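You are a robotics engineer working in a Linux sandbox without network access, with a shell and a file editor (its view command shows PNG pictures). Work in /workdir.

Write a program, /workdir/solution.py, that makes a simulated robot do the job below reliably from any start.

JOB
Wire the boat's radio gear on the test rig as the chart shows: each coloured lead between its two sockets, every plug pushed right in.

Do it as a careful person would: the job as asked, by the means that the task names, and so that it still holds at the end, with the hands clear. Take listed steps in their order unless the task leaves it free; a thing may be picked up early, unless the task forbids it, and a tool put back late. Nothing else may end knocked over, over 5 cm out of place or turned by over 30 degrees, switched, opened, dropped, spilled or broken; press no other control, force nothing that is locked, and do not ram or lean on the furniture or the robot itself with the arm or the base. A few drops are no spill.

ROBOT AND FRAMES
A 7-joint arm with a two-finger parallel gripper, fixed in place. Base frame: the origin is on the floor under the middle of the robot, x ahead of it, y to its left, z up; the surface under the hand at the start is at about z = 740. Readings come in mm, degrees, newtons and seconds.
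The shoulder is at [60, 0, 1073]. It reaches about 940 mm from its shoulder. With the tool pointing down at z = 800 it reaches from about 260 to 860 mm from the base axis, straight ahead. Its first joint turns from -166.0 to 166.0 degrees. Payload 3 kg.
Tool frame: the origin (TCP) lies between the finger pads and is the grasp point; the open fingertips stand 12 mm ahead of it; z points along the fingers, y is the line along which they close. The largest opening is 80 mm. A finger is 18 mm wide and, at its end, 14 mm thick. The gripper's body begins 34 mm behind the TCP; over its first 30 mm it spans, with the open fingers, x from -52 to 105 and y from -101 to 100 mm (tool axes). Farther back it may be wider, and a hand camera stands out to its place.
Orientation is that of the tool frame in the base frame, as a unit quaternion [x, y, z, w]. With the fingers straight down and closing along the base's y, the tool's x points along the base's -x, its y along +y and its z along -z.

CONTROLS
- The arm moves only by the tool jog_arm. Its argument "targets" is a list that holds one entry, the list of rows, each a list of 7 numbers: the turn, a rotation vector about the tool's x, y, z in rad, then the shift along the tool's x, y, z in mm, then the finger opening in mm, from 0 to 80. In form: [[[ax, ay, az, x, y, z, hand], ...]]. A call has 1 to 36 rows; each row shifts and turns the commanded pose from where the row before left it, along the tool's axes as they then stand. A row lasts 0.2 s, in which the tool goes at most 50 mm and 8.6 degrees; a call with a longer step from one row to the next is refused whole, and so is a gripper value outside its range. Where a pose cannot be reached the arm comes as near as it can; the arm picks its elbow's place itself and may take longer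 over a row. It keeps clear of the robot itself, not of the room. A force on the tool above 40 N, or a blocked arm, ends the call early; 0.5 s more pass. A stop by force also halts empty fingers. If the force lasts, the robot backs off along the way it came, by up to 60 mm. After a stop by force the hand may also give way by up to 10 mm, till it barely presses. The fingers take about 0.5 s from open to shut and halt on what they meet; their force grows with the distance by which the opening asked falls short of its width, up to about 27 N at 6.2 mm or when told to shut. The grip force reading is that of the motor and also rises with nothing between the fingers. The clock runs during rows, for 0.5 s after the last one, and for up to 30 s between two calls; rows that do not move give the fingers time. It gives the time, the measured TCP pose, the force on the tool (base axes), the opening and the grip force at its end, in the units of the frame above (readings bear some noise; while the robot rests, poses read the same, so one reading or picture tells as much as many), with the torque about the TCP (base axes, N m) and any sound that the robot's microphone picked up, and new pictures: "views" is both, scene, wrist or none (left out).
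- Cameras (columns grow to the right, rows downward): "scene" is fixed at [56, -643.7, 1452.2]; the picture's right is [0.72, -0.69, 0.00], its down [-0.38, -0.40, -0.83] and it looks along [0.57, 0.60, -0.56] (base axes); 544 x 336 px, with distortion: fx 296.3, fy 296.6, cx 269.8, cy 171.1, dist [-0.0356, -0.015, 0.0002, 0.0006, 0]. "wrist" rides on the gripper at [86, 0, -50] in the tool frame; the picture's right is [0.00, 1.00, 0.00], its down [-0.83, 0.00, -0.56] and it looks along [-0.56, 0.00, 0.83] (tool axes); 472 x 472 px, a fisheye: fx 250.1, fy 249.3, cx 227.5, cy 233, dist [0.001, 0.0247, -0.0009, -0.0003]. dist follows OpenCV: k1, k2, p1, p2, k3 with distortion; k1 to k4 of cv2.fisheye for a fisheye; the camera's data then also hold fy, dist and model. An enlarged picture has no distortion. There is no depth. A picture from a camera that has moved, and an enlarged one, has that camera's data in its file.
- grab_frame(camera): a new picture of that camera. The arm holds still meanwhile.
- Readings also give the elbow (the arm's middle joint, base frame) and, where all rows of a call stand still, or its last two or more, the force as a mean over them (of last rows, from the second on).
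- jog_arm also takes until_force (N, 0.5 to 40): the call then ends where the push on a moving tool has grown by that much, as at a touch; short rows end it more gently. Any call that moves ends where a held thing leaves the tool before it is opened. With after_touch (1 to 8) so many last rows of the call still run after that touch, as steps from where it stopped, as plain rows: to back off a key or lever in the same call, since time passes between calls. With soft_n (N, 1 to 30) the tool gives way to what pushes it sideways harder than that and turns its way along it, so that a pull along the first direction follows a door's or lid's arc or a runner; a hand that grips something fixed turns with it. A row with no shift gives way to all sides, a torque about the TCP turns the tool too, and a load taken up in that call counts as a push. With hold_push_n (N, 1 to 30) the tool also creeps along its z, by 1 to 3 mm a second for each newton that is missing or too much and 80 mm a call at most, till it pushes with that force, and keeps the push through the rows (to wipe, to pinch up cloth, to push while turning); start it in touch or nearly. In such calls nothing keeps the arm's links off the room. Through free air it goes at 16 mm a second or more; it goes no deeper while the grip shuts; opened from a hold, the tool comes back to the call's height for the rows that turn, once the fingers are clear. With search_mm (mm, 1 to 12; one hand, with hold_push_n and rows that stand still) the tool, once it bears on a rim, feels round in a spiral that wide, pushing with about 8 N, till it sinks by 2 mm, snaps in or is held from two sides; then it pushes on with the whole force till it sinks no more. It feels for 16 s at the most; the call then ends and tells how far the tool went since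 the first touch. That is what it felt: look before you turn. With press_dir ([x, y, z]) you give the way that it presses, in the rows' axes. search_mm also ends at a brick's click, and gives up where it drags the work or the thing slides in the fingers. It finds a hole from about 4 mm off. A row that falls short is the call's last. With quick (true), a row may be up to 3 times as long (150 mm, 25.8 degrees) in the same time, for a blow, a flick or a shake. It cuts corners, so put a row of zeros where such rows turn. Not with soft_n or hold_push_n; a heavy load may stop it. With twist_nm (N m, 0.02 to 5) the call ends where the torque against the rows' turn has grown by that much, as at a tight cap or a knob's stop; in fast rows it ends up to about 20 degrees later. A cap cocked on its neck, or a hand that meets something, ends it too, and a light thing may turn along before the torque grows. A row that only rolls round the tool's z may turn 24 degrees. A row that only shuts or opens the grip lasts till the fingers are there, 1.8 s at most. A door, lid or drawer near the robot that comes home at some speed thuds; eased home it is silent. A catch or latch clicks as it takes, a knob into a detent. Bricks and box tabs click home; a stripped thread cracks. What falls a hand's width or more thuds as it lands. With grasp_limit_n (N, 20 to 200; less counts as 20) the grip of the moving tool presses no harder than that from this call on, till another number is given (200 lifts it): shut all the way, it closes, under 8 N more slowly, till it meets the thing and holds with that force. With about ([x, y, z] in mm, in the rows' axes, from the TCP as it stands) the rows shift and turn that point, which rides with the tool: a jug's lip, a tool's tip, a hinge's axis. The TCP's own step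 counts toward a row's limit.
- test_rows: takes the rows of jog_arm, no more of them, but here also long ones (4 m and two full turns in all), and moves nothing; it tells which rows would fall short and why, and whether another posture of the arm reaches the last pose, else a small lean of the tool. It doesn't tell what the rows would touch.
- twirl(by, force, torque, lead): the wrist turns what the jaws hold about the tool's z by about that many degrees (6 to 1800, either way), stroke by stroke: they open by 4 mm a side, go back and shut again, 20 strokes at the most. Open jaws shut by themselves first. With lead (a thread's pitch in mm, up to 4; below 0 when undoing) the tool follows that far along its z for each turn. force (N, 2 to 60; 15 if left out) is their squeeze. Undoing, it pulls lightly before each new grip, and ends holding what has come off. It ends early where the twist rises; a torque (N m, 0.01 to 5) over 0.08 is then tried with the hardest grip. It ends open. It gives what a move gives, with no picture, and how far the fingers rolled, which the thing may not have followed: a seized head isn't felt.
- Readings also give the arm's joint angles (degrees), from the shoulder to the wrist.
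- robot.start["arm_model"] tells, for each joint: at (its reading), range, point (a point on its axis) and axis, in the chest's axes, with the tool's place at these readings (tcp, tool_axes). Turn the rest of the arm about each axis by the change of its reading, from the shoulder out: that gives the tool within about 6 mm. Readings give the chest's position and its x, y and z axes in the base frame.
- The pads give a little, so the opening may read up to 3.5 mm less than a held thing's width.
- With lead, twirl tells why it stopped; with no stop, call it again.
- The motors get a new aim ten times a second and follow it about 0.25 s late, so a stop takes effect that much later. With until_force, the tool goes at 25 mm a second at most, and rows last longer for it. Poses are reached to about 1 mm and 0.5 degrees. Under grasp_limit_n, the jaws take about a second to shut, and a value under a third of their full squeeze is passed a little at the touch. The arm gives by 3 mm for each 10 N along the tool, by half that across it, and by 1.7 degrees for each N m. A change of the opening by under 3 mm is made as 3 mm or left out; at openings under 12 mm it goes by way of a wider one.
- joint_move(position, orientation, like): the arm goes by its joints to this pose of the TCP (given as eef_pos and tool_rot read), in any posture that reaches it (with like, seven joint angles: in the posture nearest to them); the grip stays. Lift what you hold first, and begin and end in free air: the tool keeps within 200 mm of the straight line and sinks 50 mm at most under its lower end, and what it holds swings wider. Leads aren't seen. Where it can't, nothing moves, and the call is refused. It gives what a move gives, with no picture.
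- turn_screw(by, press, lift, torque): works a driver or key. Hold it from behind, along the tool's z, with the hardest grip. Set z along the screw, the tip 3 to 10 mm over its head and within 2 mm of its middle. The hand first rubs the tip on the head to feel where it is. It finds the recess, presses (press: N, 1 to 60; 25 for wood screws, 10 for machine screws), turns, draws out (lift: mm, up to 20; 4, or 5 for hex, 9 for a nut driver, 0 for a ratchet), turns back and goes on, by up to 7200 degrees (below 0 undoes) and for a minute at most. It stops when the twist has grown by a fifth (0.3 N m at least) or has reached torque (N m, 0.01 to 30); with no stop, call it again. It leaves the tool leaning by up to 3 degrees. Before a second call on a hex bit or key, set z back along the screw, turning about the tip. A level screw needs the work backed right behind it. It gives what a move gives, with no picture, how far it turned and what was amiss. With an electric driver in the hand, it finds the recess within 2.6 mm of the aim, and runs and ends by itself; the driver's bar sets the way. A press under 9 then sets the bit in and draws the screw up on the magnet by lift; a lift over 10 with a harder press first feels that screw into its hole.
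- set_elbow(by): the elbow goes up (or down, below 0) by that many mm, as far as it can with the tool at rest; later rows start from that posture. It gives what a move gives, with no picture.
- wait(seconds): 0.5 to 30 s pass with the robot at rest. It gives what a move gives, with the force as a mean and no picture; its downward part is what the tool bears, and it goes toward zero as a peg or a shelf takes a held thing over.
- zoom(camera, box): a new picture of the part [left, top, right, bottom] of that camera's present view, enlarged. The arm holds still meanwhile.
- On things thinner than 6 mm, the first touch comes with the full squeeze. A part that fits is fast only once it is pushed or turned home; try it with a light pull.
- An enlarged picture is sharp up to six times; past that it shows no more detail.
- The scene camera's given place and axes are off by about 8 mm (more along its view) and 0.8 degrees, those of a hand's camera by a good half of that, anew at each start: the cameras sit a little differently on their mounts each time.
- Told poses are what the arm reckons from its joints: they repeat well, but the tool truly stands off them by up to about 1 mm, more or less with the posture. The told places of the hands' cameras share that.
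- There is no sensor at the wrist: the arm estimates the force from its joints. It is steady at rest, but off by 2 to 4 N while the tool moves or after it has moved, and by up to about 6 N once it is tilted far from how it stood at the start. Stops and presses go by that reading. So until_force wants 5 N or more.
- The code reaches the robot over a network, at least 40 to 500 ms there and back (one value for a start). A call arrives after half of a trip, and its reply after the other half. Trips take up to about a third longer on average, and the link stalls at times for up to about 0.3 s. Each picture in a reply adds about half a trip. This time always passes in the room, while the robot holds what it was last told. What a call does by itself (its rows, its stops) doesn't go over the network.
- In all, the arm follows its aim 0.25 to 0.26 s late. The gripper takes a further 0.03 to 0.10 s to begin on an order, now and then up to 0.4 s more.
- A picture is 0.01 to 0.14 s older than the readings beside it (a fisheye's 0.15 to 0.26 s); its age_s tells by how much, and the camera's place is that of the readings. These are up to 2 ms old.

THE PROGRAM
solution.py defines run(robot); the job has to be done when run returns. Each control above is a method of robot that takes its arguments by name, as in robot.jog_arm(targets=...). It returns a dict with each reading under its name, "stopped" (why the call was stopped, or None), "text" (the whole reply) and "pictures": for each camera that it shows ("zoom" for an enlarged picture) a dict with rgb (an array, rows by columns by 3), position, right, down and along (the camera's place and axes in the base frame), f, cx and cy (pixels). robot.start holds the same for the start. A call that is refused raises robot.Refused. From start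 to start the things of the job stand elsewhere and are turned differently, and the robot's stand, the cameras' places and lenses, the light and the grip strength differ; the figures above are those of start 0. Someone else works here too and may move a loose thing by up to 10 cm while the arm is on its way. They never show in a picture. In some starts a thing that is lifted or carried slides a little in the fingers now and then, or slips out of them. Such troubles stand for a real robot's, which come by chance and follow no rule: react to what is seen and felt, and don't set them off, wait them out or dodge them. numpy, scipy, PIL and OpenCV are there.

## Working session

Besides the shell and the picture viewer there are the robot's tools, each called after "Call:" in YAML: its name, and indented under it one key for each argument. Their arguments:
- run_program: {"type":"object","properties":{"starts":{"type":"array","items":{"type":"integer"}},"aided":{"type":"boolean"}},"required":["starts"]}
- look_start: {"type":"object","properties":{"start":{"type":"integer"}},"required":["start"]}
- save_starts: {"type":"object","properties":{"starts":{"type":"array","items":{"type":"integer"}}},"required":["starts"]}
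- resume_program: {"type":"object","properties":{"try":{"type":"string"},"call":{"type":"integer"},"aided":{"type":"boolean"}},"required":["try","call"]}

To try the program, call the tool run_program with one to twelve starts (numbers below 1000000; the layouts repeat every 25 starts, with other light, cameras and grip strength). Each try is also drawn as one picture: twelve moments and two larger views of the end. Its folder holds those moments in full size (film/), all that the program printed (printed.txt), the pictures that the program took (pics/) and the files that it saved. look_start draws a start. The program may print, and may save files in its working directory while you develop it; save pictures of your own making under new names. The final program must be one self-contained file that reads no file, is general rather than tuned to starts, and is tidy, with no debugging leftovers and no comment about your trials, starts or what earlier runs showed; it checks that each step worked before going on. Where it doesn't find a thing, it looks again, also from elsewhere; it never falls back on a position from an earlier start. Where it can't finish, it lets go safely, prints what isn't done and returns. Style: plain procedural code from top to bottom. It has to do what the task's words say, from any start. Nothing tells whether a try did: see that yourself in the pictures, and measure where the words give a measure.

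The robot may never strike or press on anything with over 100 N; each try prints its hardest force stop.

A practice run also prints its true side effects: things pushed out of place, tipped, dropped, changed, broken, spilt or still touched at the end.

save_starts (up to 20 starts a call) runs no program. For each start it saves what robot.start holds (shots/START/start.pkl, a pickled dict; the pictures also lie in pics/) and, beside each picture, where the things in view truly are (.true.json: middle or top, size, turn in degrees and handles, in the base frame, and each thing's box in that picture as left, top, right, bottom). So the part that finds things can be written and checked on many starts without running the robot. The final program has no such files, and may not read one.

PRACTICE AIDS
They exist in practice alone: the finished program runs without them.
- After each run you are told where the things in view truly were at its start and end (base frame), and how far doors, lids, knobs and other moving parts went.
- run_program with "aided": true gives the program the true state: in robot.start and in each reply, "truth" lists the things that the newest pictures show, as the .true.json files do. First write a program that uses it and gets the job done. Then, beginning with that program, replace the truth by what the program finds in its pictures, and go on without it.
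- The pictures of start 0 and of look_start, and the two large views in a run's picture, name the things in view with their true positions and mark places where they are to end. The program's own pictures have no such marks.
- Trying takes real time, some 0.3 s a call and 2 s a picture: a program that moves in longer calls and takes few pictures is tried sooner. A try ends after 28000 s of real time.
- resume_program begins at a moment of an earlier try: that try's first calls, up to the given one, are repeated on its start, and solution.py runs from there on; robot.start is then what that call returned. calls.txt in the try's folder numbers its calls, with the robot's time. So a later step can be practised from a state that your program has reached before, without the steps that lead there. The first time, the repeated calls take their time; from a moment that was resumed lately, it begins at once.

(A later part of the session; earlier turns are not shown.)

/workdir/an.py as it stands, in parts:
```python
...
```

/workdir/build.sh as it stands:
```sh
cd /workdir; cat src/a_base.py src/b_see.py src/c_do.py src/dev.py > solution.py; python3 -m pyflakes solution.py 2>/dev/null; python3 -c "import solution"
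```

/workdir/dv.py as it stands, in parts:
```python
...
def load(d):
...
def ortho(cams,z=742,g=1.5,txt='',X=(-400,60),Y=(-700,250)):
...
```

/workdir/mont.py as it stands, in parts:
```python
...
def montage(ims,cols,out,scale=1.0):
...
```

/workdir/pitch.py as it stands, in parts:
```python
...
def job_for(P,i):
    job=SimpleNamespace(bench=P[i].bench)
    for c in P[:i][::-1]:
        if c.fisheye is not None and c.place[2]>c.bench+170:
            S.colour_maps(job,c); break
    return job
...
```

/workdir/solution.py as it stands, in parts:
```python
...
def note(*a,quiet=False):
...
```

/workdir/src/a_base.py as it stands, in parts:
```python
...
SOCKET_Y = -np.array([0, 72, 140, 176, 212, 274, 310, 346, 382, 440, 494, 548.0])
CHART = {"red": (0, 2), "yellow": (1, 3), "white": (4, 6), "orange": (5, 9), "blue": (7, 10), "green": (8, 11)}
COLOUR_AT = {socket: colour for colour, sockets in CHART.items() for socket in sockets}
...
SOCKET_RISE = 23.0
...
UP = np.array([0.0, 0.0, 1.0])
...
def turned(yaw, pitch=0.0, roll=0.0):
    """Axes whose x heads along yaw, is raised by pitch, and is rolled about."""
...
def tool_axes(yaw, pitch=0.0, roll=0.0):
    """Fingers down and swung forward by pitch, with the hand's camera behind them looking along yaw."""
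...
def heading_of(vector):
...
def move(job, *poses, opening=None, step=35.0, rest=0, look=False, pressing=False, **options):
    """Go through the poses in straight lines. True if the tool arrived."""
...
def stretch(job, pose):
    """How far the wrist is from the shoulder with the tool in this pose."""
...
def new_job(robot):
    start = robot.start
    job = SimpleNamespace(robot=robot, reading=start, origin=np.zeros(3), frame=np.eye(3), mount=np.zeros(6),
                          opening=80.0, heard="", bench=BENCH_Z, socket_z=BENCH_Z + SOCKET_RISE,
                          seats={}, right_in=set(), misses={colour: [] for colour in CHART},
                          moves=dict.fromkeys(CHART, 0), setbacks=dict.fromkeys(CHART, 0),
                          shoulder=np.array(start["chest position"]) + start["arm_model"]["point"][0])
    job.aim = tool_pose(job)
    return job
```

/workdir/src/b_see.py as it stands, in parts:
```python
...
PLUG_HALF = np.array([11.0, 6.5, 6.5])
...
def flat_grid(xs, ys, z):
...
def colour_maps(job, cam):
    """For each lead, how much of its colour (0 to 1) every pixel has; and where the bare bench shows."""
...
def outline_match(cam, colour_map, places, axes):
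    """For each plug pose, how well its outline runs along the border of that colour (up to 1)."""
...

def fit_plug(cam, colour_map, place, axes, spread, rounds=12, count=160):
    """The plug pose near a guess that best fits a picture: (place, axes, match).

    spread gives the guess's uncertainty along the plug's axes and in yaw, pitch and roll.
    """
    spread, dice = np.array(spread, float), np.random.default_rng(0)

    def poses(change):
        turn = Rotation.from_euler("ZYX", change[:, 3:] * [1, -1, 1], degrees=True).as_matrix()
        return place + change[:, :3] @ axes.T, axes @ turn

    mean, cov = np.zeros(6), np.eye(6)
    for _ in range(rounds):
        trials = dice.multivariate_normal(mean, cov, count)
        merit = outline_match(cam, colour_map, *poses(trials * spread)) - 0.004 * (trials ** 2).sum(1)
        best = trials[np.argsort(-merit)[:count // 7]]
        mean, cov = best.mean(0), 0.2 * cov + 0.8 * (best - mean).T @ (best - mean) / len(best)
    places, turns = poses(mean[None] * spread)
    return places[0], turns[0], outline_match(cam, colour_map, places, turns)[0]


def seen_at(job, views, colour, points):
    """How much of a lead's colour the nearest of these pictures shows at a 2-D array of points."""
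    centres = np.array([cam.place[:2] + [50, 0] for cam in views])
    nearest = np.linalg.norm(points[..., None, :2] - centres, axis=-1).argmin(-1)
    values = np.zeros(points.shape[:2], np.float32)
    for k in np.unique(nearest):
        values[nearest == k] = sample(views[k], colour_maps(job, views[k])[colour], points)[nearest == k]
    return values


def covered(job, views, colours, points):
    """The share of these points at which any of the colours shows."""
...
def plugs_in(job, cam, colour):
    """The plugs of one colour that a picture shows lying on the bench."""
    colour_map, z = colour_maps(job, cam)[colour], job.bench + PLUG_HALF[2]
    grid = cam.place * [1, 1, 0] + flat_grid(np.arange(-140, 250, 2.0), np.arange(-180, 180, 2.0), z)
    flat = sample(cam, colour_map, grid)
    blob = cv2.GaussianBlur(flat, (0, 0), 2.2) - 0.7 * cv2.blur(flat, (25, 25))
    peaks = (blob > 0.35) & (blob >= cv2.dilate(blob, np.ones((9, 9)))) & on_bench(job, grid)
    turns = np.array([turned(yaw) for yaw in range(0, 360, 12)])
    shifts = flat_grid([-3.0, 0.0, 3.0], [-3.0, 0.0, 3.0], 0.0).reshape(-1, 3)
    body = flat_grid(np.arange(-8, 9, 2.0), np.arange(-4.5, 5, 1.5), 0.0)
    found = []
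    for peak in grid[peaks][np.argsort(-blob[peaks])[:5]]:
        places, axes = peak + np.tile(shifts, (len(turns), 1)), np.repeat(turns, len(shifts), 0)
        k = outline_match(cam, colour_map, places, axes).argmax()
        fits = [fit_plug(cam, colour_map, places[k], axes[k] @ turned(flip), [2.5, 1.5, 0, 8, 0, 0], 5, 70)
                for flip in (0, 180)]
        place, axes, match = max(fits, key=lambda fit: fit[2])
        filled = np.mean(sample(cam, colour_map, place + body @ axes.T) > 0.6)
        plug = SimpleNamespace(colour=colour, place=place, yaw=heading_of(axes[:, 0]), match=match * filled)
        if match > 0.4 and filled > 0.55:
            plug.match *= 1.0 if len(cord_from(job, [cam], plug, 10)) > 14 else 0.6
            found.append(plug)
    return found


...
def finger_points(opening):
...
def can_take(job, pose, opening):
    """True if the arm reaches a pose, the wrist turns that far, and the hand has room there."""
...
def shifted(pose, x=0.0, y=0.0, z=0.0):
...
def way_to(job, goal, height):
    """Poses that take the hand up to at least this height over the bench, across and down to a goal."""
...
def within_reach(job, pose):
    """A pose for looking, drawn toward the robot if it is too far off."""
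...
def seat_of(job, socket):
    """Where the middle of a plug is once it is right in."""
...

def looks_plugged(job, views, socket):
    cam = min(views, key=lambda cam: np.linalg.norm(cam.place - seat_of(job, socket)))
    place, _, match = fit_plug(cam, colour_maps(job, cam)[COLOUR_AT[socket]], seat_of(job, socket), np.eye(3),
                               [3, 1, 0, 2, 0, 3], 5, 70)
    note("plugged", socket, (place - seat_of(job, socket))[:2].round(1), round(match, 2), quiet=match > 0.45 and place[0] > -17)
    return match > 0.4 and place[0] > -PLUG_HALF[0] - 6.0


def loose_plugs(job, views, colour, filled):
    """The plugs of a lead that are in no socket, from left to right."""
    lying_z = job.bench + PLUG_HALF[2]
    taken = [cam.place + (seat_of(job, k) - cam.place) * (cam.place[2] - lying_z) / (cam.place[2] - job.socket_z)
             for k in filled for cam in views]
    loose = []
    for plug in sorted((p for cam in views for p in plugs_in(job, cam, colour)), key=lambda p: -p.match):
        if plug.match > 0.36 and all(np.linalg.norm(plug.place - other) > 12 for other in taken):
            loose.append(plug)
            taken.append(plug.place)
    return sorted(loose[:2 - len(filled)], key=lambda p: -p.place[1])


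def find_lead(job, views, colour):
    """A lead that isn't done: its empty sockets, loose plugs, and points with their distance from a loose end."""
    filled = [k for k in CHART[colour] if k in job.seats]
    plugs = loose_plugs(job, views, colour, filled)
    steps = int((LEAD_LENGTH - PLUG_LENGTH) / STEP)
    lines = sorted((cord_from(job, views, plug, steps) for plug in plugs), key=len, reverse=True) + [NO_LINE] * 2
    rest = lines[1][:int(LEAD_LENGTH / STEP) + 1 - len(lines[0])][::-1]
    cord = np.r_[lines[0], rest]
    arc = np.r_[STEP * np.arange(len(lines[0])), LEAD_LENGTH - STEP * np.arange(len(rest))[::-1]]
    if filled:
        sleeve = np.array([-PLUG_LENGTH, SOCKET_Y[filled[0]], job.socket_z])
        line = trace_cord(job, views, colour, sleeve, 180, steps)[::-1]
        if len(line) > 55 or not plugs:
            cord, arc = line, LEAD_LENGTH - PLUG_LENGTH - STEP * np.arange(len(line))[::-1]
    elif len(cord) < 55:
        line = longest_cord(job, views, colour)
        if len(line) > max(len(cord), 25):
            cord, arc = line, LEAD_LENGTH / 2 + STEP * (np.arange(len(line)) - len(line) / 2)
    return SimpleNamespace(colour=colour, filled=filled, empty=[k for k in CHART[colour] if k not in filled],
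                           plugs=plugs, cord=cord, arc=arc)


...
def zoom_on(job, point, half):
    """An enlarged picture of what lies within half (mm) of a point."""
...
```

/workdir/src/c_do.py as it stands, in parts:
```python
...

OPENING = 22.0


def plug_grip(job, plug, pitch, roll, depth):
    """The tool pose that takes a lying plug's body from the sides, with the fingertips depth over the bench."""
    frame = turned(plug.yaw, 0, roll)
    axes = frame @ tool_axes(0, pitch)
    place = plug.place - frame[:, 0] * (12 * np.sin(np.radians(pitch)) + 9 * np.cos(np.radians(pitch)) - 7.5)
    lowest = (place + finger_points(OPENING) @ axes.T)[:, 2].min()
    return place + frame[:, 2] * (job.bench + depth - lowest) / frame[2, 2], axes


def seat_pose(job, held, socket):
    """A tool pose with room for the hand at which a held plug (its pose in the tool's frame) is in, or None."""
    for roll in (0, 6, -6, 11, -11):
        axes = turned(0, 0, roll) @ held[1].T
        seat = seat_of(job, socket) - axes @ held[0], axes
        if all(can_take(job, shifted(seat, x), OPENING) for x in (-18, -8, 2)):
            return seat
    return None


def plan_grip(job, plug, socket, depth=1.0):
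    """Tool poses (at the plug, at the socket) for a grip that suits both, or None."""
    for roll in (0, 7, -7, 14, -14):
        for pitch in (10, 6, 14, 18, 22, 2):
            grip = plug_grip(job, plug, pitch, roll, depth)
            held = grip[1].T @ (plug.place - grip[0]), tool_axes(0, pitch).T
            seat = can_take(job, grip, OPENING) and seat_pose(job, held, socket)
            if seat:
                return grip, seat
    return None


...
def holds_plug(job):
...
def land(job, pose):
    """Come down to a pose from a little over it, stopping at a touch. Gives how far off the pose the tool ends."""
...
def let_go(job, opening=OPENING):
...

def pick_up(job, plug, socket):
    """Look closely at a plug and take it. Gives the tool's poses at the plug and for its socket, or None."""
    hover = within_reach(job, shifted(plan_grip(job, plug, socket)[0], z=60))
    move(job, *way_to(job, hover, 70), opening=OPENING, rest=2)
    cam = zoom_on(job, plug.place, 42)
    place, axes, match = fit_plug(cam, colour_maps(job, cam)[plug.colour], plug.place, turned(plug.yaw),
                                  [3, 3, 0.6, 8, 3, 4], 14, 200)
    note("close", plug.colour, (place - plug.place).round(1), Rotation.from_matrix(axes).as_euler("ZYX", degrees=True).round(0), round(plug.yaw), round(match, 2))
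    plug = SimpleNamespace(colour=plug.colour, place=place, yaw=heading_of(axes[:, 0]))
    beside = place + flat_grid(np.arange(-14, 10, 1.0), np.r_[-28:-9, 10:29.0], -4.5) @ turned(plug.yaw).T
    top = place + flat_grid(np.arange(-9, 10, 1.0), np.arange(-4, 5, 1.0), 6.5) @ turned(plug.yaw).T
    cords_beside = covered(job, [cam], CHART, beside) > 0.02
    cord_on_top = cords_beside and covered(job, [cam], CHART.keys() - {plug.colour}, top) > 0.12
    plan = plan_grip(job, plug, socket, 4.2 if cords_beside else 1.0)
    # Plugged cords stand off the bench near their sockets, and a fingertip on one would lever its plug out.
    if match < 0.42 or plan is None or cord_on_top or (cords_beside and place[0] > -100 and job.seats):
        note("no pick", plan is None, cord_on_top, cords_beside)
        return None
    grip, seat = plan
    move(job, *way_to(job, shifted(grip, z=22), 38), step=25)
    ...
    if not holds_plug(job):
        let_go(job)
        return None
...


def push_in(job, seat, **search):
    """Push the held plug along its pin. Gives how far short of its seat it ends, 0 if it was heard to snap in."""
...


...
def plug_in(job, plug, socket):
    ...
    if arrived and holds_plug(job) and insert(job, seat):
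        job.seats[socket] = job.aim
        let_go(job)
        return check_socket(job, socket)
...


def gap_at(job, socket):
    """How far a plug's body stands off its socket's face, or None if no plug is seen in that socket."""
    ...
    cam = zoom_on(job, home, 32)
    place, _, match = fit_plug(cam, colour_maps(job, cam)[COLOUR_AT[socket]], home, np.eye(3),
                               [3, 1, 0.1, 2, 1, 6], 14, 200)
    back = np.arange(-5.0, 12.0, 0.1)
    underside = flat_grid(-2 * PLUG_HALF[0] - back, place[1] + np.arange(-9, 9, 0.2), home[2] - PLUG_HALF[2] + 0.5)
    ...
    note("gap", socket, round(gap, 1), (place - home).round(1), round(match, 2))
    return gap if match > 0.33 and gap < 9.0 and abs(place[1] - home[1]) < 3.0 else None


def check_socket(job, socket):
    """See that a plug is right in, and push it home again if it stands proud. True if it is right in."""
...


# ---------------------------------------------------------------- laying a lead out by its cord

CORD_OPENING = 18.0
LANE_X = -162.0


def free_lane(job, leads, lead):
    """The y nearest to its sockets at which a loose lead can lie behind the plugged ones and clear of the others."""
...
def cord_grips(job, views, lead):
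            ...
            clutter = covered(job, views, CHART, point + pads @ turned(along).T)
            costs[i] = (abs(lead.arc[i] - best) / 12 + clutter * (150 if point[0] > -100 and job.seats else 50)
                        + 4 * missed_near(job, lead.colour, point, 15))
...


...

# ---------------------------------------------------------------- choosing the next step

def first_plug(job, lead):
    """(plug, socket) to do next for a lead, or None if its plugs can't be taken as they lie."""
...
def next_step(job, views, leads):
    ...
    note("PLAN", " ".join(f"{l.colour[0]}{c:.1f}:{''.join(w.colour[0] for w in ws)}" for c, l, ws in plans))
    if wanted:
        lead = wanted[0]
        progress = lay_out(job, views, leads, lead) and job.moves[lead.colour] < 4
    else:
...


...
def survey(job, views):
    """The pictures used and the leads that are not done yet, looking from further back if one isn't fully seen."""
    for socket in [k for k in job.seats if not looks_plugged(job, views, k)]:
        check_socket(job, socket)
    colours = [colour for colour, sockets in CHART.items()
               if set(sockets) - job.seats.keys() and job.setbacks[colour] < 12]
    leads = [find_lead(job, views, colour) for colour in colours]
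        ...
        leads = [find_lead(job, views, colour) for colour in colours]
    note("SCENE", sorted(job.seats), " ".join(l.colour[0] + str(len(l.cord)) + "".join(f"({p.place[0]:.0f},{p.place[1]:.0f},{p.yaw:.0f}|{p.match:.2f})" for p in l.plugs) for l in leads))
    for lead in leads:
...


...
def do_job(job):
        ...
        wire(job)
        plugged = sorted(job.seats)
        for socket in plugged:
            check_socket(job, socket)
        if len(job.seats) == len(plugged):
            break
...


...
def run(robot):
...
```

View /workdir/v/a.png

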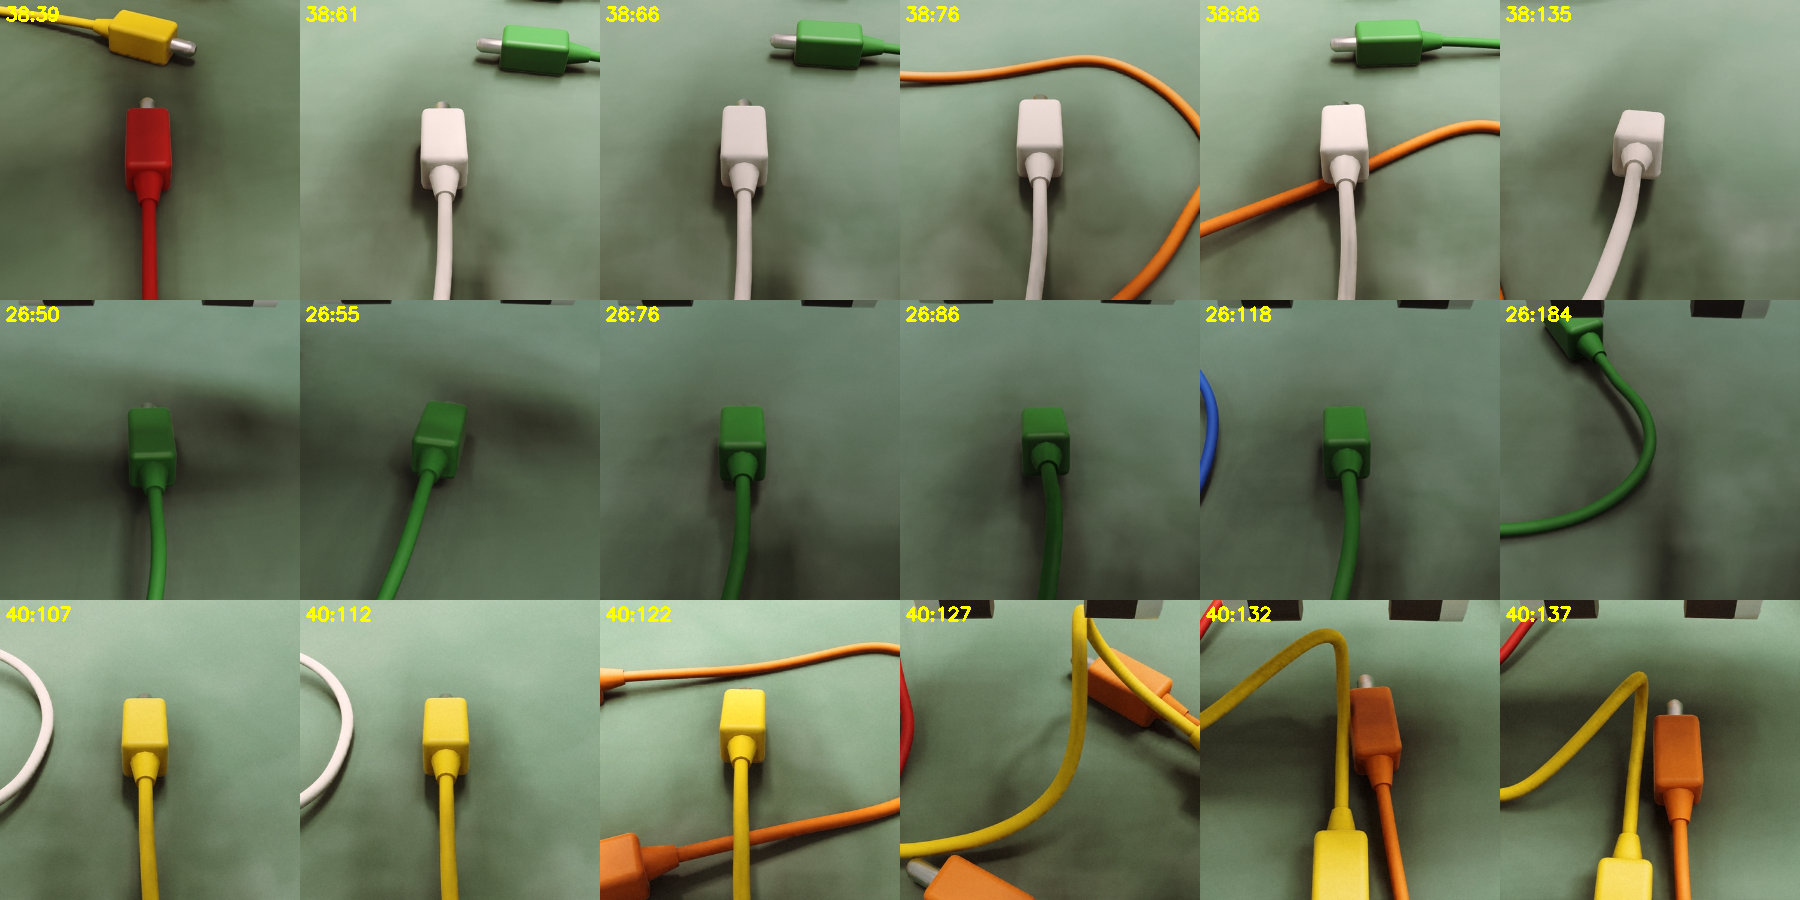

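```bash
cd /workdir && f(){ grep -v " cross \|STOPPED\|PLAN" runs/013_start$1/notes.txt | awk -F'[][|]' -v a=$2 -v b=$3 '$2>=a && $2<=b' | sed 's/  it sank.*//; s/  */ /g' | cut -c1-190; }; f 38 100 145; echo; f 26 68 112; echo; f 40 215 262; python3 an.py runs/013_start28 | cut -c1-90
```

```text
[101|49] SCENE [0, 2] y79(-145,106,-25|0.66)(-169,59,-26|0.59) w79(-123,-294,-12|0.77)(-136,-345,-14|0.83) o79(-191,-132,7|0.60)(-181,-212,2|0.72) b79(-99,-515,-18|0.83)(-114,-564,-18|0.77) 
[103|50] cord white [-258. -279. 743.] 63 1.0 1.9
[106|50] pinch [-0.2 -0.4 0.2] 2.7
[108|50] lay True 2.3 [-313. -300. 757.] 90
[116|54] SCENE [0, 2] y79(-145,106,-25|0.67)(-169,59,-27|0.59) w79(-189,-252,7|0.79)(-179,-336,3|0.80) o79(-191,-132,7|0.60)(-181,-212,2|0.72) b79(-99,-515,-17|0.82)(-114,-564,-18|0.77) g79(
[118|55] close white [ 0.2 -0.5 0.7] [ 6. -3. 0.] 7 0.73
[121|55] grip False [ 0. -0.3 -0. ] 12.2 29.2 stretch 390 [ 6. -10. 0.]
[123|55] push [ 0.1 0.5 -0.1] snap 12.2 [8.0, 0.1, 0.4]
[127|56] gap 4 0.0 [-0.7 0.3 0. ] 0.71
[131|60] SCENE [0, 2, 4] y79(-145,105,-25|0.68)(-169,59,-25|0.58) w71(-159,-330,-70|0.81) o79(-191,-133,7|0.60)(-168,-215,-7|0.65) b79(-99,-514,-17|0.83)(-114,-564,-18|0.77) g79(-175,-388,11
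[133|61] close white [ 0.1 -0.4 0.6] [-69. -0. 0.] -70 0.67
[136|61] grip False [ 0.4 -0. -0.2] 12.4 28.6 stretch 439 [-69. -10. 0.]
[138|61] push [ 3.6 0.5 -1.2] 12.4 [2.8, -0.1, 0.9]
[139|61] push [ 2.7 0.7 -1.1] 12.4 None stretch 558
[141|61] failed True 12.2
[144|61] SETBACK white

[68|39] SCENE [4, 6] r79(-145,24,2|0.75)(-145,-29,2|0.76) y79(-115,116,3|0.68)(-112,64,3|0.64) o79(-68,-64,9|0.75)(-61,-117,4|0.71) b79(-53,-520,-12|0.78)(-66,-571,-13|0.76) g79(-53,-399,31|
[70|40] cord blue [-186. -510. 742.] 71 1.0 1.4
[73|40] pinch [-0.2 0.6 -0.3] 2.1
[75|40] lay True 2.1 [-313. -370. 757.] 90
[83|44] SCENE [4, 6] r79(-145,23,2|0.76)(-144,-29,1|0.75) y79(-115,116,4|0.66)(-111,64,3|0.63) o79(-68,-65,9|0.72)(-60,-117,4|0.71) b79(-188,-334,-2|0.69)(-185,-366,24|0.69) g79(-53,-400,31|
[85|45] cord green [-154. -489. 742.] -66 1.0 -0.9
[88|45] pinch [-0.1 -0.5 -0. ] 1.8
[90|45] lay True 1.8 [-313. -470. 757.] -90
[98|49] SCENE [4, 6] r79(-145,24,2|0.76)(-145,-29,2|0.76) y79(-115,116,3|0.64)(-112,65,3|0.63) o79(-67,-65,5|0.73)(-60,-117,3|0.71) b79(-188,-334,-2|0.70)(-186,-366,26|0.75) g79(-190,-423,8|
[100|50] close green [ 0.8 -0.2 -0. ] [19. -3. -0.] 15 0.77
[103|50] grip False [-1. 0.1 0.1] 12.3 38.2 stretch 480 [19. -6. -0.]
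[105|50] push [ 4.3 -0.7 -2. ] 12.3 [2.1, 0.5, 0.5]
[106|50] push [ 4. -0.5 -2.1] 12.3 None stretch 646
[108|50] failed True 12.3
[111|50] SETBACK green

[218|94] SCENE [2, 4, 6, 7, 8, 10, 11] r71(-178,15,80|0.79) y79(-191,-210,7|0.59)(-187,-324,-23|0.53) o79(-178,-90,5|0.71)(-181,-170,-3|0.72)
[220|95] close red [-0.5 0.9 0.5] [80. -2. -0.] 80 0.75
[223|95] grip False [-0.2 0.2 0.7] 12.4 31.9 stretch 563 [ 80. -10. 0.]
[225|95] push [-1.9 0.7 0.2] snap 12.1 [7.9, 0.3, 0.8]
[229|96] gap 0 0.7 [-0.9 0.1 -0. ] 0.73
[233|100] SCENE [0, 2, 4, 6, 7, 8, 10, 11] y79(-191,-210,8|0.59)(-187,-323,-23|0.57) o79(-171,-87,8|0.69)(-181,-170,-3|0.72)
[235|101] close yellow [0.7 0. 0.7] [ 6. -3. 1.] 8 0.77
[238|101] grip False [-0.1 0.2 -0. ] 12.4 32.2 stretch 430 [ 6. -10. 0.]
[240|101] push [ 0.7 1. -0.6] snap 12.4 [7.8, 0.0, 0.5]
[244|102] gap 1 0.5 [0.2 0.4 0. ] 0.73
[248|106] SCENE [0, 1, 2, 4, 6, 7, 8, 10, 11] y71(-171,-256,-91|0.53) o79(-170,-87,7|0.70)(-163,-158,-1|0.61)
[250|107] close yellow [ 0.3 -4.1 -0.1] [-89. -1. 3.] -91 0.61
[253|107] grip False [-0. 0.2 -0. ] 12.4 32.0 stretch 473 [-89. -10. -0.]
[255|107] push [ 3.9 0.5 -1.8] 12.4 [3.6, 0.1, 1.2]
[256|107] push [ 3.8 0.4 -2. ] 12.4 None stretch 601
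[258|107] failed True 12.4
[261|107] SETBACK yellow
== runs/013_start28 rig [335. 783.2 0. ] 45.12 761.6 mount [ | final gaps [0.4, -0.3, 1.9,
  [95|45] SETBACK green
  [122|56] push [ 6.4 -0.8 -2.1] 12.2 [0.9, 0.5, 2.6] it sank and bears again, or is he
  [123|56] push [ 4.9 -0.7 -2. ] 12.2 None stretch 623
  [125|56] failed True 12.2
  [128|56] SETBACK green
  [143|61] SETBACK green
  [155|66] push [ 4.3 -2.1 -3.9] 12.2 [-0.2, 2.4, 4.4] stretch 623
  [156|66] push [ 3.7 -1.8 -3.8] 12.2 None stretch 623
  [158|66] failed True 12.2
  [161|66] SETBACK green
  [176|71] SETBACK green
  [188|76] push [ 5.1 -1.5 -5. ] 12.2 [0.3, 1.6, 4.2] it sank and bears again, or is he
  [189|76] push [ 3.9 -1.7 -4.3] 12.2 None stretch 623
  [191|76] failed True 12.2
  [194|76] SETBACK green
  [204|81] pinch [ 0.6 0.3 -0.7] 0.0
  [206|81] SETBACK green
  [263|102] push [ 1.7 -1.6 -1.3] 12.2 [2.1, 2.3, 0.8] it sank and bears again, or is h
  [264|102] push [ 1.6 -1.6 -1.5] 12.2 None stretch 625
  [266|102] failed True 12.2
  [269|102] SETBACK white
  [281|107] push [ 3.4 -1.7 -1.5] 12.2 [1.6, 1.9, 0.9] it sank and bears again, or is h
  [282|107] push [ 2.8 -1.8 -1.6] 12.2 None stretch 624
  [284|107] failed True 12.2
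  [287|107] SETBACK white
  [314|117] push [ 3. -1.2 -4.2] 12.2 [0.8, 1.5, 3.7] it sank and bears again, or is he
  [315|117] push [ 2. -1.1 -3.7] 12.2 None stretch 624
  [317|117] failed True 12.2
  [320|117] SETBACK white
  [327|122] cord white [-209. -161. 741.] -110 0.3 3.9
  [327|122] SETBACK white
  [337|127] pinch [ 0.3 -0.4 2.6] 0.0
  [339|127] SETBACK white
  [361|137] no pick False False False
  [361|137] SETBACK white
  [456|175] no route white
  [456|175] SETBACK white
  [497|190] row 5: the force on the tool passed its limit at 40 N (the readings are fro
  [542|208] push [ 0.1 -1.5 0.2] 12.2 [3.9, 4.5, 1.0] it sank and bears again, or is he
  [547|209] gap 3 1.3 [-1.1 1.5 0. ] 0.7
  [551|209] push [ 0.7 -0.3 0.8] 12.2 None stretch 657
  [555|210] gap 3 1.4 [-1. 1.4 0. ] 0.74
  [559|210] row 5: the force on the tool passed its limit at 40 N (the readings are fro
  [559|210] push [ 0.6 -0.4 0.1] 12.2 None the force on the tool passed its limit at st
  [563|211] gap 3 1.7 [-1.5 1.2 0. ] 0.77
  [567|215] no route white
  [567|215] SETBACK white
  [581|220] SETBACK green
  [586|224] no route white
  [586|224] SETBACK white
  [597|229] push [ 3.6 -1.2 -3.8] 12.2 [0.8, 1.7, 4.5] it sank and bears again, or is h
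  [598|229] push [ 2. -1.2 -2.9] 12.2 None stretch 623
  [600|229] failed True 12.2
  [603|229] SETBACK green
  [608|233] no route white
  [608|233] SETBACK white
  [617|238] pinch [0.1 0.6 0.3] 0.0
  [619|238] SETBACK green
  [624|242] no route white
  [624|242] SETBACK white
  [638|247] SETBACK green
  [643|251] no route white
  [643|251] SETBACK white
  [657|256] SETBACK green
  [670|264] gap 3 1.9 [-1.6 1.2 0. ] 0.76
  [674|264] row 5: the force on the tool passed its limit at 40 N (the readings are fro
  [674|264] push [ 2.2 -0.1 -0.6] 11.9 None the force on the tool passed its limit at s
  [678|265] gap 3 2.2 [-1.9 1.1 0. ] 0.76
  [682|265] push [ 1.3 -0.4 -0.7] 11.9 None stretch 657
  [686|266] gap 3 2.0 [-1.7 1.4 0. ] 0.75
  [698|272] gap 11 1.3 [-1.1 0.9 0. ] 0.76
  [702|272] push [ 0.8 0.5 -0.2] 11.9 None stretch 646
```

```bash
cd /workdir && python3 - <<'EOF'
from dv import *
ims=[]
for d,ns in (('28',(100,135,250,275,325,365,490,700)),('38',(131,233,350,430,486,536))):
    P,C=load('runs/013_start'+d); S=[];run=[]
    for c in P[8:]:
        if c.fisheye is not None and c.place[2]>980 and -250<c.place[0]<-190 and abs(c.axes[2,2]+.91)<.02:
            run.append(c)
            if len(run)==4: S.append(run); run=[]
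    for n in ns:
        r=min(S,key=lambda r:abs(r[-1].n-n)); ims.append(ortho(r,txt=d+':'+str(r[-1].n),X=(-330,40),Y=(-640,0),g=1.7))
montage(ims,5,'v/a.png',1)
EOF
```

```text
(no output)
```

View /workdir/v/a.png

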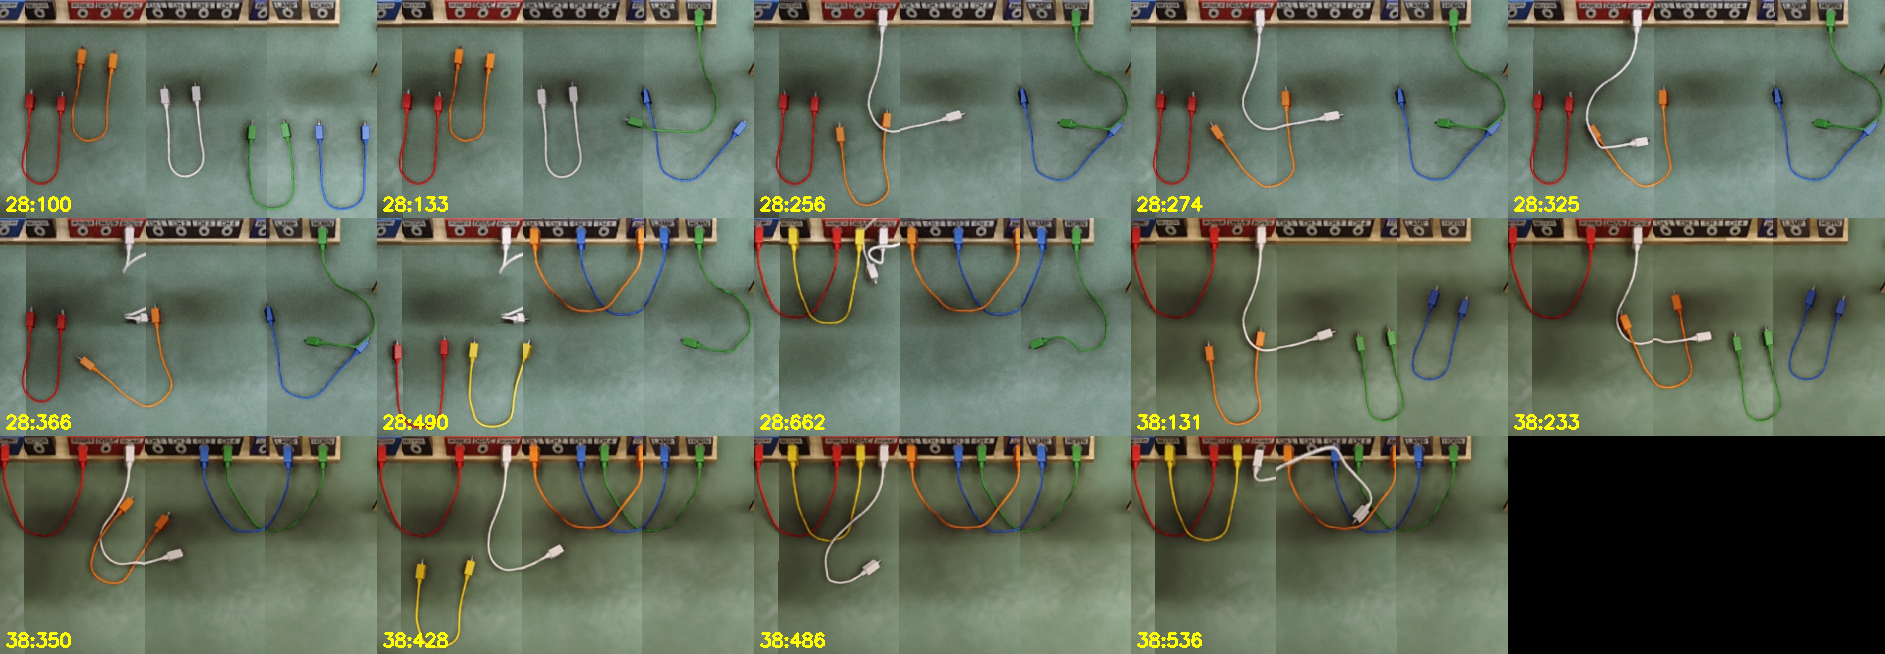

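```bash
cd /workdir && cp -r src old/src_013 && python3 - <<'EOF'
def sub(f,a,b):
    s=open(f).read(); assert s.count(a)==1,(f,a,s.count(a)); open(f,'w').write(s.replace(a,b))
def between(f,a,b,new):
    s=open(f).read(); i=s.index(a); j=s.index(b,i); open(f,'w').write(s[:i]+new+s[j:])
A,B,C='src/a_base.py','src/b_see.py','src/c_do.py'
sub(A,'''seats={}, right_in=set(), misses={colour: [] for colour in CHART},
                          moves=dict.fromkeys(CHART, 0), setbacks=dict.fromkeys(CHART, 0),''',
'''plugged=set(), right_in=set(), misses={colour: [] for colour in CHART},
                          moves=dict.fromkeys(CHART, 0), tugs=dict.fromkeys(CHART, 0), setbacks=dict.fromkeys(CHART, 0),''')
between(B,'def fit_plug','def seen_at','''def fit_plug(job, views, colour, place, axes, spread, rounds=12, count=160):
    """The plug pose near a guess that best fits these pictures: (place, axes, match).

    spread gives the guess's uncertainty along the plug's axes and in yaw, pitch and roll.
    """
    spread, dice = np.array(spread, float), np.random.default_rng(0)

    def rate(change):
        turn = Rotation.from_euler("ZYX", change[:, 3:] * [1, -1, 1], degrees=True).as_matrix()
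        poses = place + change[:, :3] @ axes.T, axes @ turn
        return *poses, np.mean([outline_match(cam, colour_maps(job, cam)[colour], *poses) for cam in views], 0)

    mean, cov = np.zeros(6), np.eye(6)
    for _ in range(rounds):
        trials = dice.multivariate_normal(mean, cov, count)
        merit = rate(trials * spread)[2] - 0.004 * (trials ** 2).sum(1)
        best = trials[np.argsort(-merit)[:count // 7]]
        mean, cov = best.mean(0), 0.2 * cov + 0.8 * (best - mean).T @ (best - mean) / len(best)
    return [values[0] for values in rate(mean[None] * spread)]


''')
sub(B,'fit_plug(cam, colour_map, places[k], axes[k]','fit_plug(job, [cam], colour, places[k], axes[k]')
sub(B,'yaw=heading_of(axes[:, 0]), match=match * filled)','yaw=heading_of(axes[:, 0]), pitch=0.0, match=match * filled)')
between(B,'def looks_plugged','def loose_plugs','''def looks_plugged(job, views, socket):
    home = seat_of(job, socket)
    cam = min(views, key=lambda cam: np.linalg.norm(cam.place - home))
    place, _, match = fit_plug(job, [cam], COLOUR_AT[socket], home, np.eye(3), [3, 1, 0, 2, 0, 3], 5, 70)
    note("plugged", socket, (place - home)[:2].round(1), round(match, 2), quiet=(match > 0.45 and place[0] > -17) if socket in job.plugged else match < 0.35)
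    return match > 0.4 and place[0] > home[0] - 6.0


''')
sub(B,'if k in job.seats]','if k in job.plugged]')

between(C,'def plug_grip','def seat_pose','''def plug_grip(job, plug, pitch, roll, depth):
    """The tool pose that takes a plug's body from the sides, with the fingertips at least depth over the bench."""
    frame = turned(plug.yaw, plug.pitch, roll)
    axes = frame @ tool_axes(0, pitch)
    place = plug.place - frame[:, 0] * (12 * np.sin(np.radians(pitch)) + 9 * np.cos(np.radians(pitch)) - 7.5)
    tips = place + finger_points(OPENING) @ axes.T
    rise = max((job.bench + depth - tips[:, 2].min()) / frame[2, 2],
               1.0 - PLUG_HALF[2] - ((tips - plug.place) @ frame[:, 2]).min())
    return place + rise * frame[:, 2], axes


''')
sub(C,'for pitch in (10, 6, 14, 18, 22, 2):','for pitch in (10, 6, 14, 18, 22, 2, 28):')
between(C,'def pick_up','def push_in','''def study_plug(job, plug, hover):
    """Look closely at a plug from one side and from behind, since its cord may hold it tilted."""
    sides = [shifted(hover, *(side * hover[1][:, 1] + rise * UP)) for rise in (0, 35) for side in (-90, 90)]
    sides = [pose for pose in sides if can_take(job, pose, OPENING)]
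    views = []
    for pose in sorted(sides[:2], key=lambda pose: np.linalg.norm(pose[0] - job.aim[0]))[:1] + [hover]:
        move(job, *way_to(job, pose, 70), opening=OPENING, rest=2)
        views.append(zoom_on(job, plug.place, 42))
    fits = [fit_plug(job, views, plug.colour, plug.place + rise * UP, turned(plug.yaw, pitch), [4, 3, 2, 8, 9, 9], 14, 200)
            for pitch, rise in ((0, 0.0), (-20, 3.5), (-40, 8.0))]
    place, axes, match = max(fits, key=lambda fit: fit[2])
    note("close", plug.colour, len(views), (place - plug.place).round(1), Rotation.from_matrix(axes).as_euler("ZYX", degrees=True).round(0), round(plug.yaw), [round(float(f[2]), 2) for f in fits])
    return views[-1], SimpleNamespace(colour=plug.colour, place=place, yaw=heading_of(axes[:, 0]),
                                      pitch=np.degrees(np.arcsin(axes[2, 0])), match=match)


def pick_up(job, plug, socket):
    """Take a loose plug. Gives the tool's poses at the plug and for its socket, or None."""
    cam, plug = study_plug(job, plug, within_reach(job, shifted(plan_grip(job, plug, socket)[0], z=60)))
    frame = turned(plug.yaw, plug.pitch)
    beside = flat_grid(np.arange(-14, 10, 1.0), np.r_[-28:-9, 10:29.0], job.bench + 2) @ turned(plug.yaw).T
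    top = flat_grid(np.arange(-9, 10, 1.0), np.arange(-4, 5, 1.0), PLUG_HALF[2]) @ frame.T
    cords_beside = covered(job, [cam], CHART, plug.place * [1, 1, 0] + beside) > 0.02
    cord_on_top = cords_beside and covered(job, [cam], CHART.keys() - {plug.colour}, plug.place + top) > 0.12
    plan = plan_grip(job, plug, socket, 4.2 if cords_beside else 1.0)
    # Plugged cords stand off the bench near their sockets, and a fingertip on one would lever its plug out.
    if plug.match < 0.42 or plan is None or cord_on_top or (cords_beside and plug.place[0] > -100 and job.plugged):
        note("no pick", plan is None, cord_on_top, cords_beside)
        return None
    grip, seat = plan
    move(job, *way_to(job, shifted(grip, z=22), 38), step=25)
    off = land(job, grip)
    if np.linalg.norm(off) < 2.5:
        move(job, opening=0.0, rest=4)
    note("grip", cords_beside, off.round(1), job.reading["finger_gap"], job.reading["finger_force"], "stretch", round(stretch(job, grip)), Rotation.from_matrix(grip[1] @ tool_axes(0)).as_euler("ZYX", degrees=True).round(0))
    if not holds_plug(job):
        let_go(job)
        return None
    return grip, shifted(seat, off @ frame[:, 0], z=off @ frame[:, 2])


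''')
sub(C,'''        job.seats[socket] = job.aim
        let_go(job)''','''        let_go(job)''')
between(C,'    place, _, match = fit_plug(cam, colour_maps(job, cam)[COLOUR_AT[socket]], home','    back = np.arange','''    place, _, match = fit_plug(job, [cam], COLOUR_AT[socket], home, np.eye(3), [3, 1, 0.1, 2, 1, 6], 14, 200)
''')
between(C,'def check_socket','# ---------------------------------------------------------------- laying','''def take_plugged(job, socket, gap):
    """Grip a plug that stands in its socket, gap short of home. Gives the tool's pose for home if it is held."""
    lying = SimpleNamespace(place=np.array([LANE_X, SOCKET_Y[5], job.bench + PLUG_HALF[2]]), yaw=0.0, pitch=0.0)
    plan = plan_grip(job, lying, socket)
    if plan is None:
        return None
    move(job, *way_to(job, shifted(plan[1], -gap, z=25), 60), opening=OPENING)
    if np.linalg.norm(land(job, shifted(plan[1], -gap))) < 2.5:
        move(job, opening=0.0, rest=4)
    return plan[1] if holds_plug(job) else None


def check_socket(job, socket):
    """See whether a plug is in a socket, and push it home again if it stands proud. True if it is right in."""
    job.right_in.discard(socket)
    gap = gap_at(job, socket)
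    for _ in range(2):
        if gap is None or gap < 1.2:
            break
        seat = take_plugged(job, socket, gap)
        if seat:
            push_in(job, seat)
        let_go(job)
        gap = gap_at(job, socket)
    job.plugged.discard(socket)
    if gap is not None:
        job.plugged.add(socket)
        if gap < 2.0:
            job.right_in.add(socket)
    return socket in job.right_in


''')
sub(C,'OPENING = 22.0\n','OPENING = 22.0\nLANE_X = -180.0\n')
sub(C,'LANE_X = -162.0\n','')
sub(C,'point[0] > -100 and job.seats','point[0] > -100 and job.plugged')
sub(C,'''

# ---------------------------------------------------------------- choosing''','''

def unplug(job, leads, lead):
    """Pull a half-plugged lead out again and lay it clear of the rig, where its cord can untwist."""
    socket = lead.filled[0]
    seat = take_plugged(job, socket, 0.0)
    if seat and move(job, shifted(seat, -20), step=2, rest=1) and holds_plug(job):
        job.plugged.discard(socket)
        job.right_in.discard(socket)
        job.moves[lead.colour], job.tugs[lead.colour] = 1, 0
        job.misses[lead.colour].clear()
        down = shifted(seat, LANE_X - 60, free_lane(job, leads, lead) - SOCKET_Y[socket], 11 - SOCKET_RISE)
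        move(job, shifted(seat, -40, z=60), shifted(seat, -160, z=140), shifted(down, -70, z=150), step=15, until_force=14)
        if holds_plug(job):
            move(job, shifted(down, z=40), down, step=10, until_force=12)
    note("unplug", lead.colour, job.reading["finger_gap"], socket in job.plugged)
    let_go(job)


# ---------------------------------------------------------------- choosing''')
sub(C,'''    if wanted:
        lead = wanted[0]
        progress = lay_out''','''    if wanted and job.tugs[wanted[0].colour] >= 2 and lead.filled:
        unplug(job, leads, lead)
        progress = False
    elif wanted:
        lead = wanted[0]
        job.tugs[lead.colour] += len(lead.filled)
        progress = lay_out''')
sub(C,'''    for socket in [k for k in job.seats if not looks_plugged(job, views, k)]:
        check_socket(job, socket)
''','''    for socket in [k for k in COLOUR_AT if looks_plugged(job, views, k) != (k in job.plugged)]:
        check_socket(job, socket)
''')
sub(C,'set(sockets) - job.seats.keys()','set(sockets) - job.plugged')
sub(C,'sorted(job.seats), " "','sorted(job.plugged), " "')
sub(C,'plugged = sorted(job.seats)','plugged = sorted(job.plugged)')
sub(C,'len(job.seats) == len(plugged)','len(job.plugged) == len(plugged)')
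EOF
grep -n "seats" src/[abc]*.py; sh build.sh; cat > fp.py <<'EOF'
# looks_plugged on logged surveys: matches of empty and filled sockets
from dv import *
import solution as S, re
from multiprocessing import Pool
def one(d):
    P,C=load(d); out=[]
    for l in open(d+'/notes.txt'):
        m=re.match(r'\[(\d+)\|(\d+)\] SCENE \[(.*?)\]',l)
        if not m: continue
        i=int(m[2]); views=P[i-4:i]
        if any(c.fisheye is None or c.place[0]<-260 for c in views): continue
        job=SimpleNamespace(bench=views[0].bench,socket_z=views[0].bench+23); filled=[int(x) for x in m[3].split(',') if x.strip()]
        for k in range(12):
            home=S.seat_of(job,k); cam=min(views,key=lambda cam:np.linalg.norm(cam.place-home))
            p,_,mt=S.fit_plug(job,[cam],S.COLOUR_AT[k],home,np.eye(3),[3,1,0,2,0,3],5,70)
            out.append((k,k in filled,mt,p[0]-home[0]))
    return out
if __name__=='__main__':
    R=np.array(sum(Pool(2).map(one,sys.argv[1:]),[]))
    for k in range(12):
        e=R[(R[:,0]==k)&(R[:,1]==0)]; f=R[(R[:,0]==k)&(R[:,1]==1)]
        print(k,'empty max',np.sort(e[:,2])[-3:].round(2),'dx',e[e[:,2].argmax(),3].round(),'| filled min',np.sort(f[:,2])[:3].round(2),'dx min',f[:,3].min().round(1))
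EOF
time python3 fp.py runs/012_* runs/013_start{26,32,33,37,40}
```

```text
0 empty max [0.04 0.04 0.04] dx 1.0 | filled min [0.72 0.72 0.72] dx min -2.6
1 empty max [0.02 0.02 0.03] dx -1.0 | filled min [0.55 0.56 0.57] dx min -4.0
2 empty max [0.05 0.05 0.06] dx -9.0 | filled min [0.56 0.56 0.56] dx min -4.3
3 empty max [0.01 0.01 0.01] dx -2.0 | filled min [0.61 0.64 0.66] dx min -3.3
4 empty max [0.37 0.38 0.39] dx 9.0 | filled min [0.61 0.62 0.62] dx min -3.8
5 empty max [0.06 0.06 0.06] dx 5.0 | filled min [0.5  0.51 0.52] dx min -3.2
6 empty max [0.25 0.26 0.26] dx 10.0 | filled min [0.59 0.6  0.61] dx min -4.4
7 empty max [0. 0. 0.] dx -0.0 | filled min [0.63 0.65 0.65] dx min -4.6
8 empty max [0.   0.01 0.01] dx -4.0 | filled min [0.72 0.72 0.73] dx min -3.8
9 empty max [0.04 0.05 0.05] dx 3.0 | filled min [0.56 0.58 0.59] dx min -2.6
10 empty max [0. 0. 0.] dx -0.0 | filled min [0.73 0.73 0.74] dx min -3.6
11 empty max [0.01 0.01 0.01] dx -4.0 | filled min [0.72 0.72 0.72] dx min -4.1
real	0m41.286s
user	1m14.715s
sys	0m5.954s
```

```bash
cd /workdir && cat > gp.py <<'EOF'
from pitch import *
def one(d):
    P,C=load(d); out=[]
    for l in open(d+'/notes.txt'):
        m=re.match(r'\[(\d+)\|(\d+)\] gap (\d+) (\S+)',l)
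        if not m: continue
        i=int(m[2])-1; cam=P[i]; job=job_for(P,i); job.socket_z=job.bench+23; k=int(m[3]); home=S.seat_of(job,k); col=S.COLOUR_AT[k]
        p,_,mt=S.fit_plug(job,[cam],col,home,np.eye(3),[3,1,0.1,2,1,6],8,100)
        sl=S.seen_at(job,[cam],col,p+S.flat_grid(np.arange(-20,-12,1.0),[-1.,0,1],2.0)).mean()
        out.append((k,mt,p[0]-home[0],sl,float(m[4])))
    return out
if __name__=='__main__':
    R=np.array(sum(Pool(2).map(one,sys.argv[1:]),[]))
    for k in range(12):
        f=R[R[:,0]==k]; print(k,'match',np.sort(f[:,1])[:2].round(2),'dx',np.sort(f[:,2])[[0,-2,-1]].round(1),'sleeve',np.sort(f[:,3])[:3].round(2))
EOF
python3 gp.py runs/012_* runs/013_* runs/011_*
```

```text
multiprocessing.pool.RemoteTraceback: 
"""
Traceback (most recent call last):
  File "/workdir/gp.py", line 8, in one
    p,_,mt=S.fit_plug(job,[cam],col,home,np.eye(3),[3,1,0.1,2,1,6],8,100)
           ~~~~~~~~~~^^^^^^^^^^^^^^^^^^^^^^^^^^^^^^^^^^^^^^^^^^^^^^^^^^^^
  File "/workdir/solution.py", line 375, in fit_plug
    merit = rate(trials * spread)[2] - 0.004 * (trials ** 2).sum(1)
            ~~~~^^^^^^^^^^^^^^^^^
  File "/workdir/solution.py", line 370, in rate
    return *poses, np.mean([outline_match(cam, colour_maps(job, cam)[colour], *poses) for cam in views], 0)
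                                               ~~~~~~~~~~~^^^^^^^^^^
  File "/workdir/solution.py", line 312, in colour_maps
    red, blue, bright = np.moveaxis(tint - job.bench_tint, 2, 0)
                                           ^^^^^^^^^^^^^^
AttributeError: 'types.SimpleNamespace' object has no attribute 'bench_tint'
"""

The above exception was the direct cause of the following exception:

Traceback (most recent call last):
  File "/workdir/gp.py", line 13, in <module>
    R=np.array(sum(Pool(2).map(one,sys.argv[1:]),[]))
                   ~~~~~~~~~~~^^^^^^^^^^^^^^^^^^
AttributeError: 'types.SimpleNamespace' object has no attribute 'bench_tint'
```

```bash
cd /workdir && sed -i 's/            S.colour_maps(job,c); break/            vars(c).pop("maps",None); S.colour_maps(job,c); break/' pitch.py && python3 gp.py runs/012_* runs/013_* runs/011_* 2>&1 | tail -12
```

```text
0 match [0.68 0.69] dx [-1.1  0.1  0.1] sleeve [1. 1. 1.]
1 match [0.67 0.69] dx [-0.6  0.6  1. ] sleeve [0.99 0.99 0.99]
2 match [0.57 0.58] dx [-2.2 -0.1  0.5] sleeve [1. 1. 1.]
3 match [0.67 0.7 ] dx [-1.9  0.7  0.8] sleeve [0.88 0.89 0.95]
4 match [0.51 0.52] dx [-5.7 -0.2  0. ] sleeve [0.89 0.93 0.95]
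5 match [0.53 0.57] dx [-2.   0.5  0.9] sleeve [0.72 0.85 0.85]
6 match [0.16 0.43] dx [-1.8 -0.1  2.3] sleeve [0.31 0.87 0.9 ]
7 match [0.62 0.64] dx [-2.1  0.5  1.3] sleeve [0.86 0.9  0.93]
8 match [0.69 0.73] dx [-1.   0.3  0.5] sleeve [0.81 0.92 0.94]
9 match [0.53 0.61] dx [-1.8  0.5  0.9] sleeve [0.65 0.77 0.81]
10 match [0.73 0.73] dx [-1.1  0.6  0.6] sleeve [0.92 0.95 0.96]
11 match [0.69 0.69] dx [-1.3  0.4  0.6] sleeve [0.84 0.94 0.94]
```

```bash
cd /workdir && python3 - <<'EOF'
def sub(f,a,b):
    s=open(f).read(); assert s.count(a)==1,(f,a,s.count(a)); open(f,'w').write(s.replace(a,b))
A,B,C='src/a_base.py','src/b_see.py','src/c_do.py'
sub(B,'return match > 0.4 and place[0] > home[0] - 6.0','return match > 0.4 and abs(place[0] - home[0]) < 6.0')
sub(B,'else match < 0.35)','else match < 0.4)')
sub(C,'return gap if match > 0.33 and gap < 9.0 and abs(place[1] - home[1]) < 3.0 else None','return gap if match > 0.33 and gap < 9.0 and max(place[0] - home[0], abs(place[1] - home[1])) < 3.0 else None')
EOF
sh build.sh; sed -n '324,326p' runs/013_start28/calls.txt | cut -c1-150; cat > sh_.sh <<'EOF'
# notes of a run between two calls: sh sh_.sh run a b [width]
grep -v " cross \|sank and bears.*measured one$\|PLAN" runs/$1/notes.txt | awk -F'[][|]' -v a=$2 -v b=$3 '$2>=a && $2<=b' | sed 's/  it sank.*//; s/  */ /g' | cut -c1-${4:-150}
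EOF
```

```text
324 1010.3 s jog_arm
325 1012.8 s jog_arm
326 1019.5 s jog_arm
```

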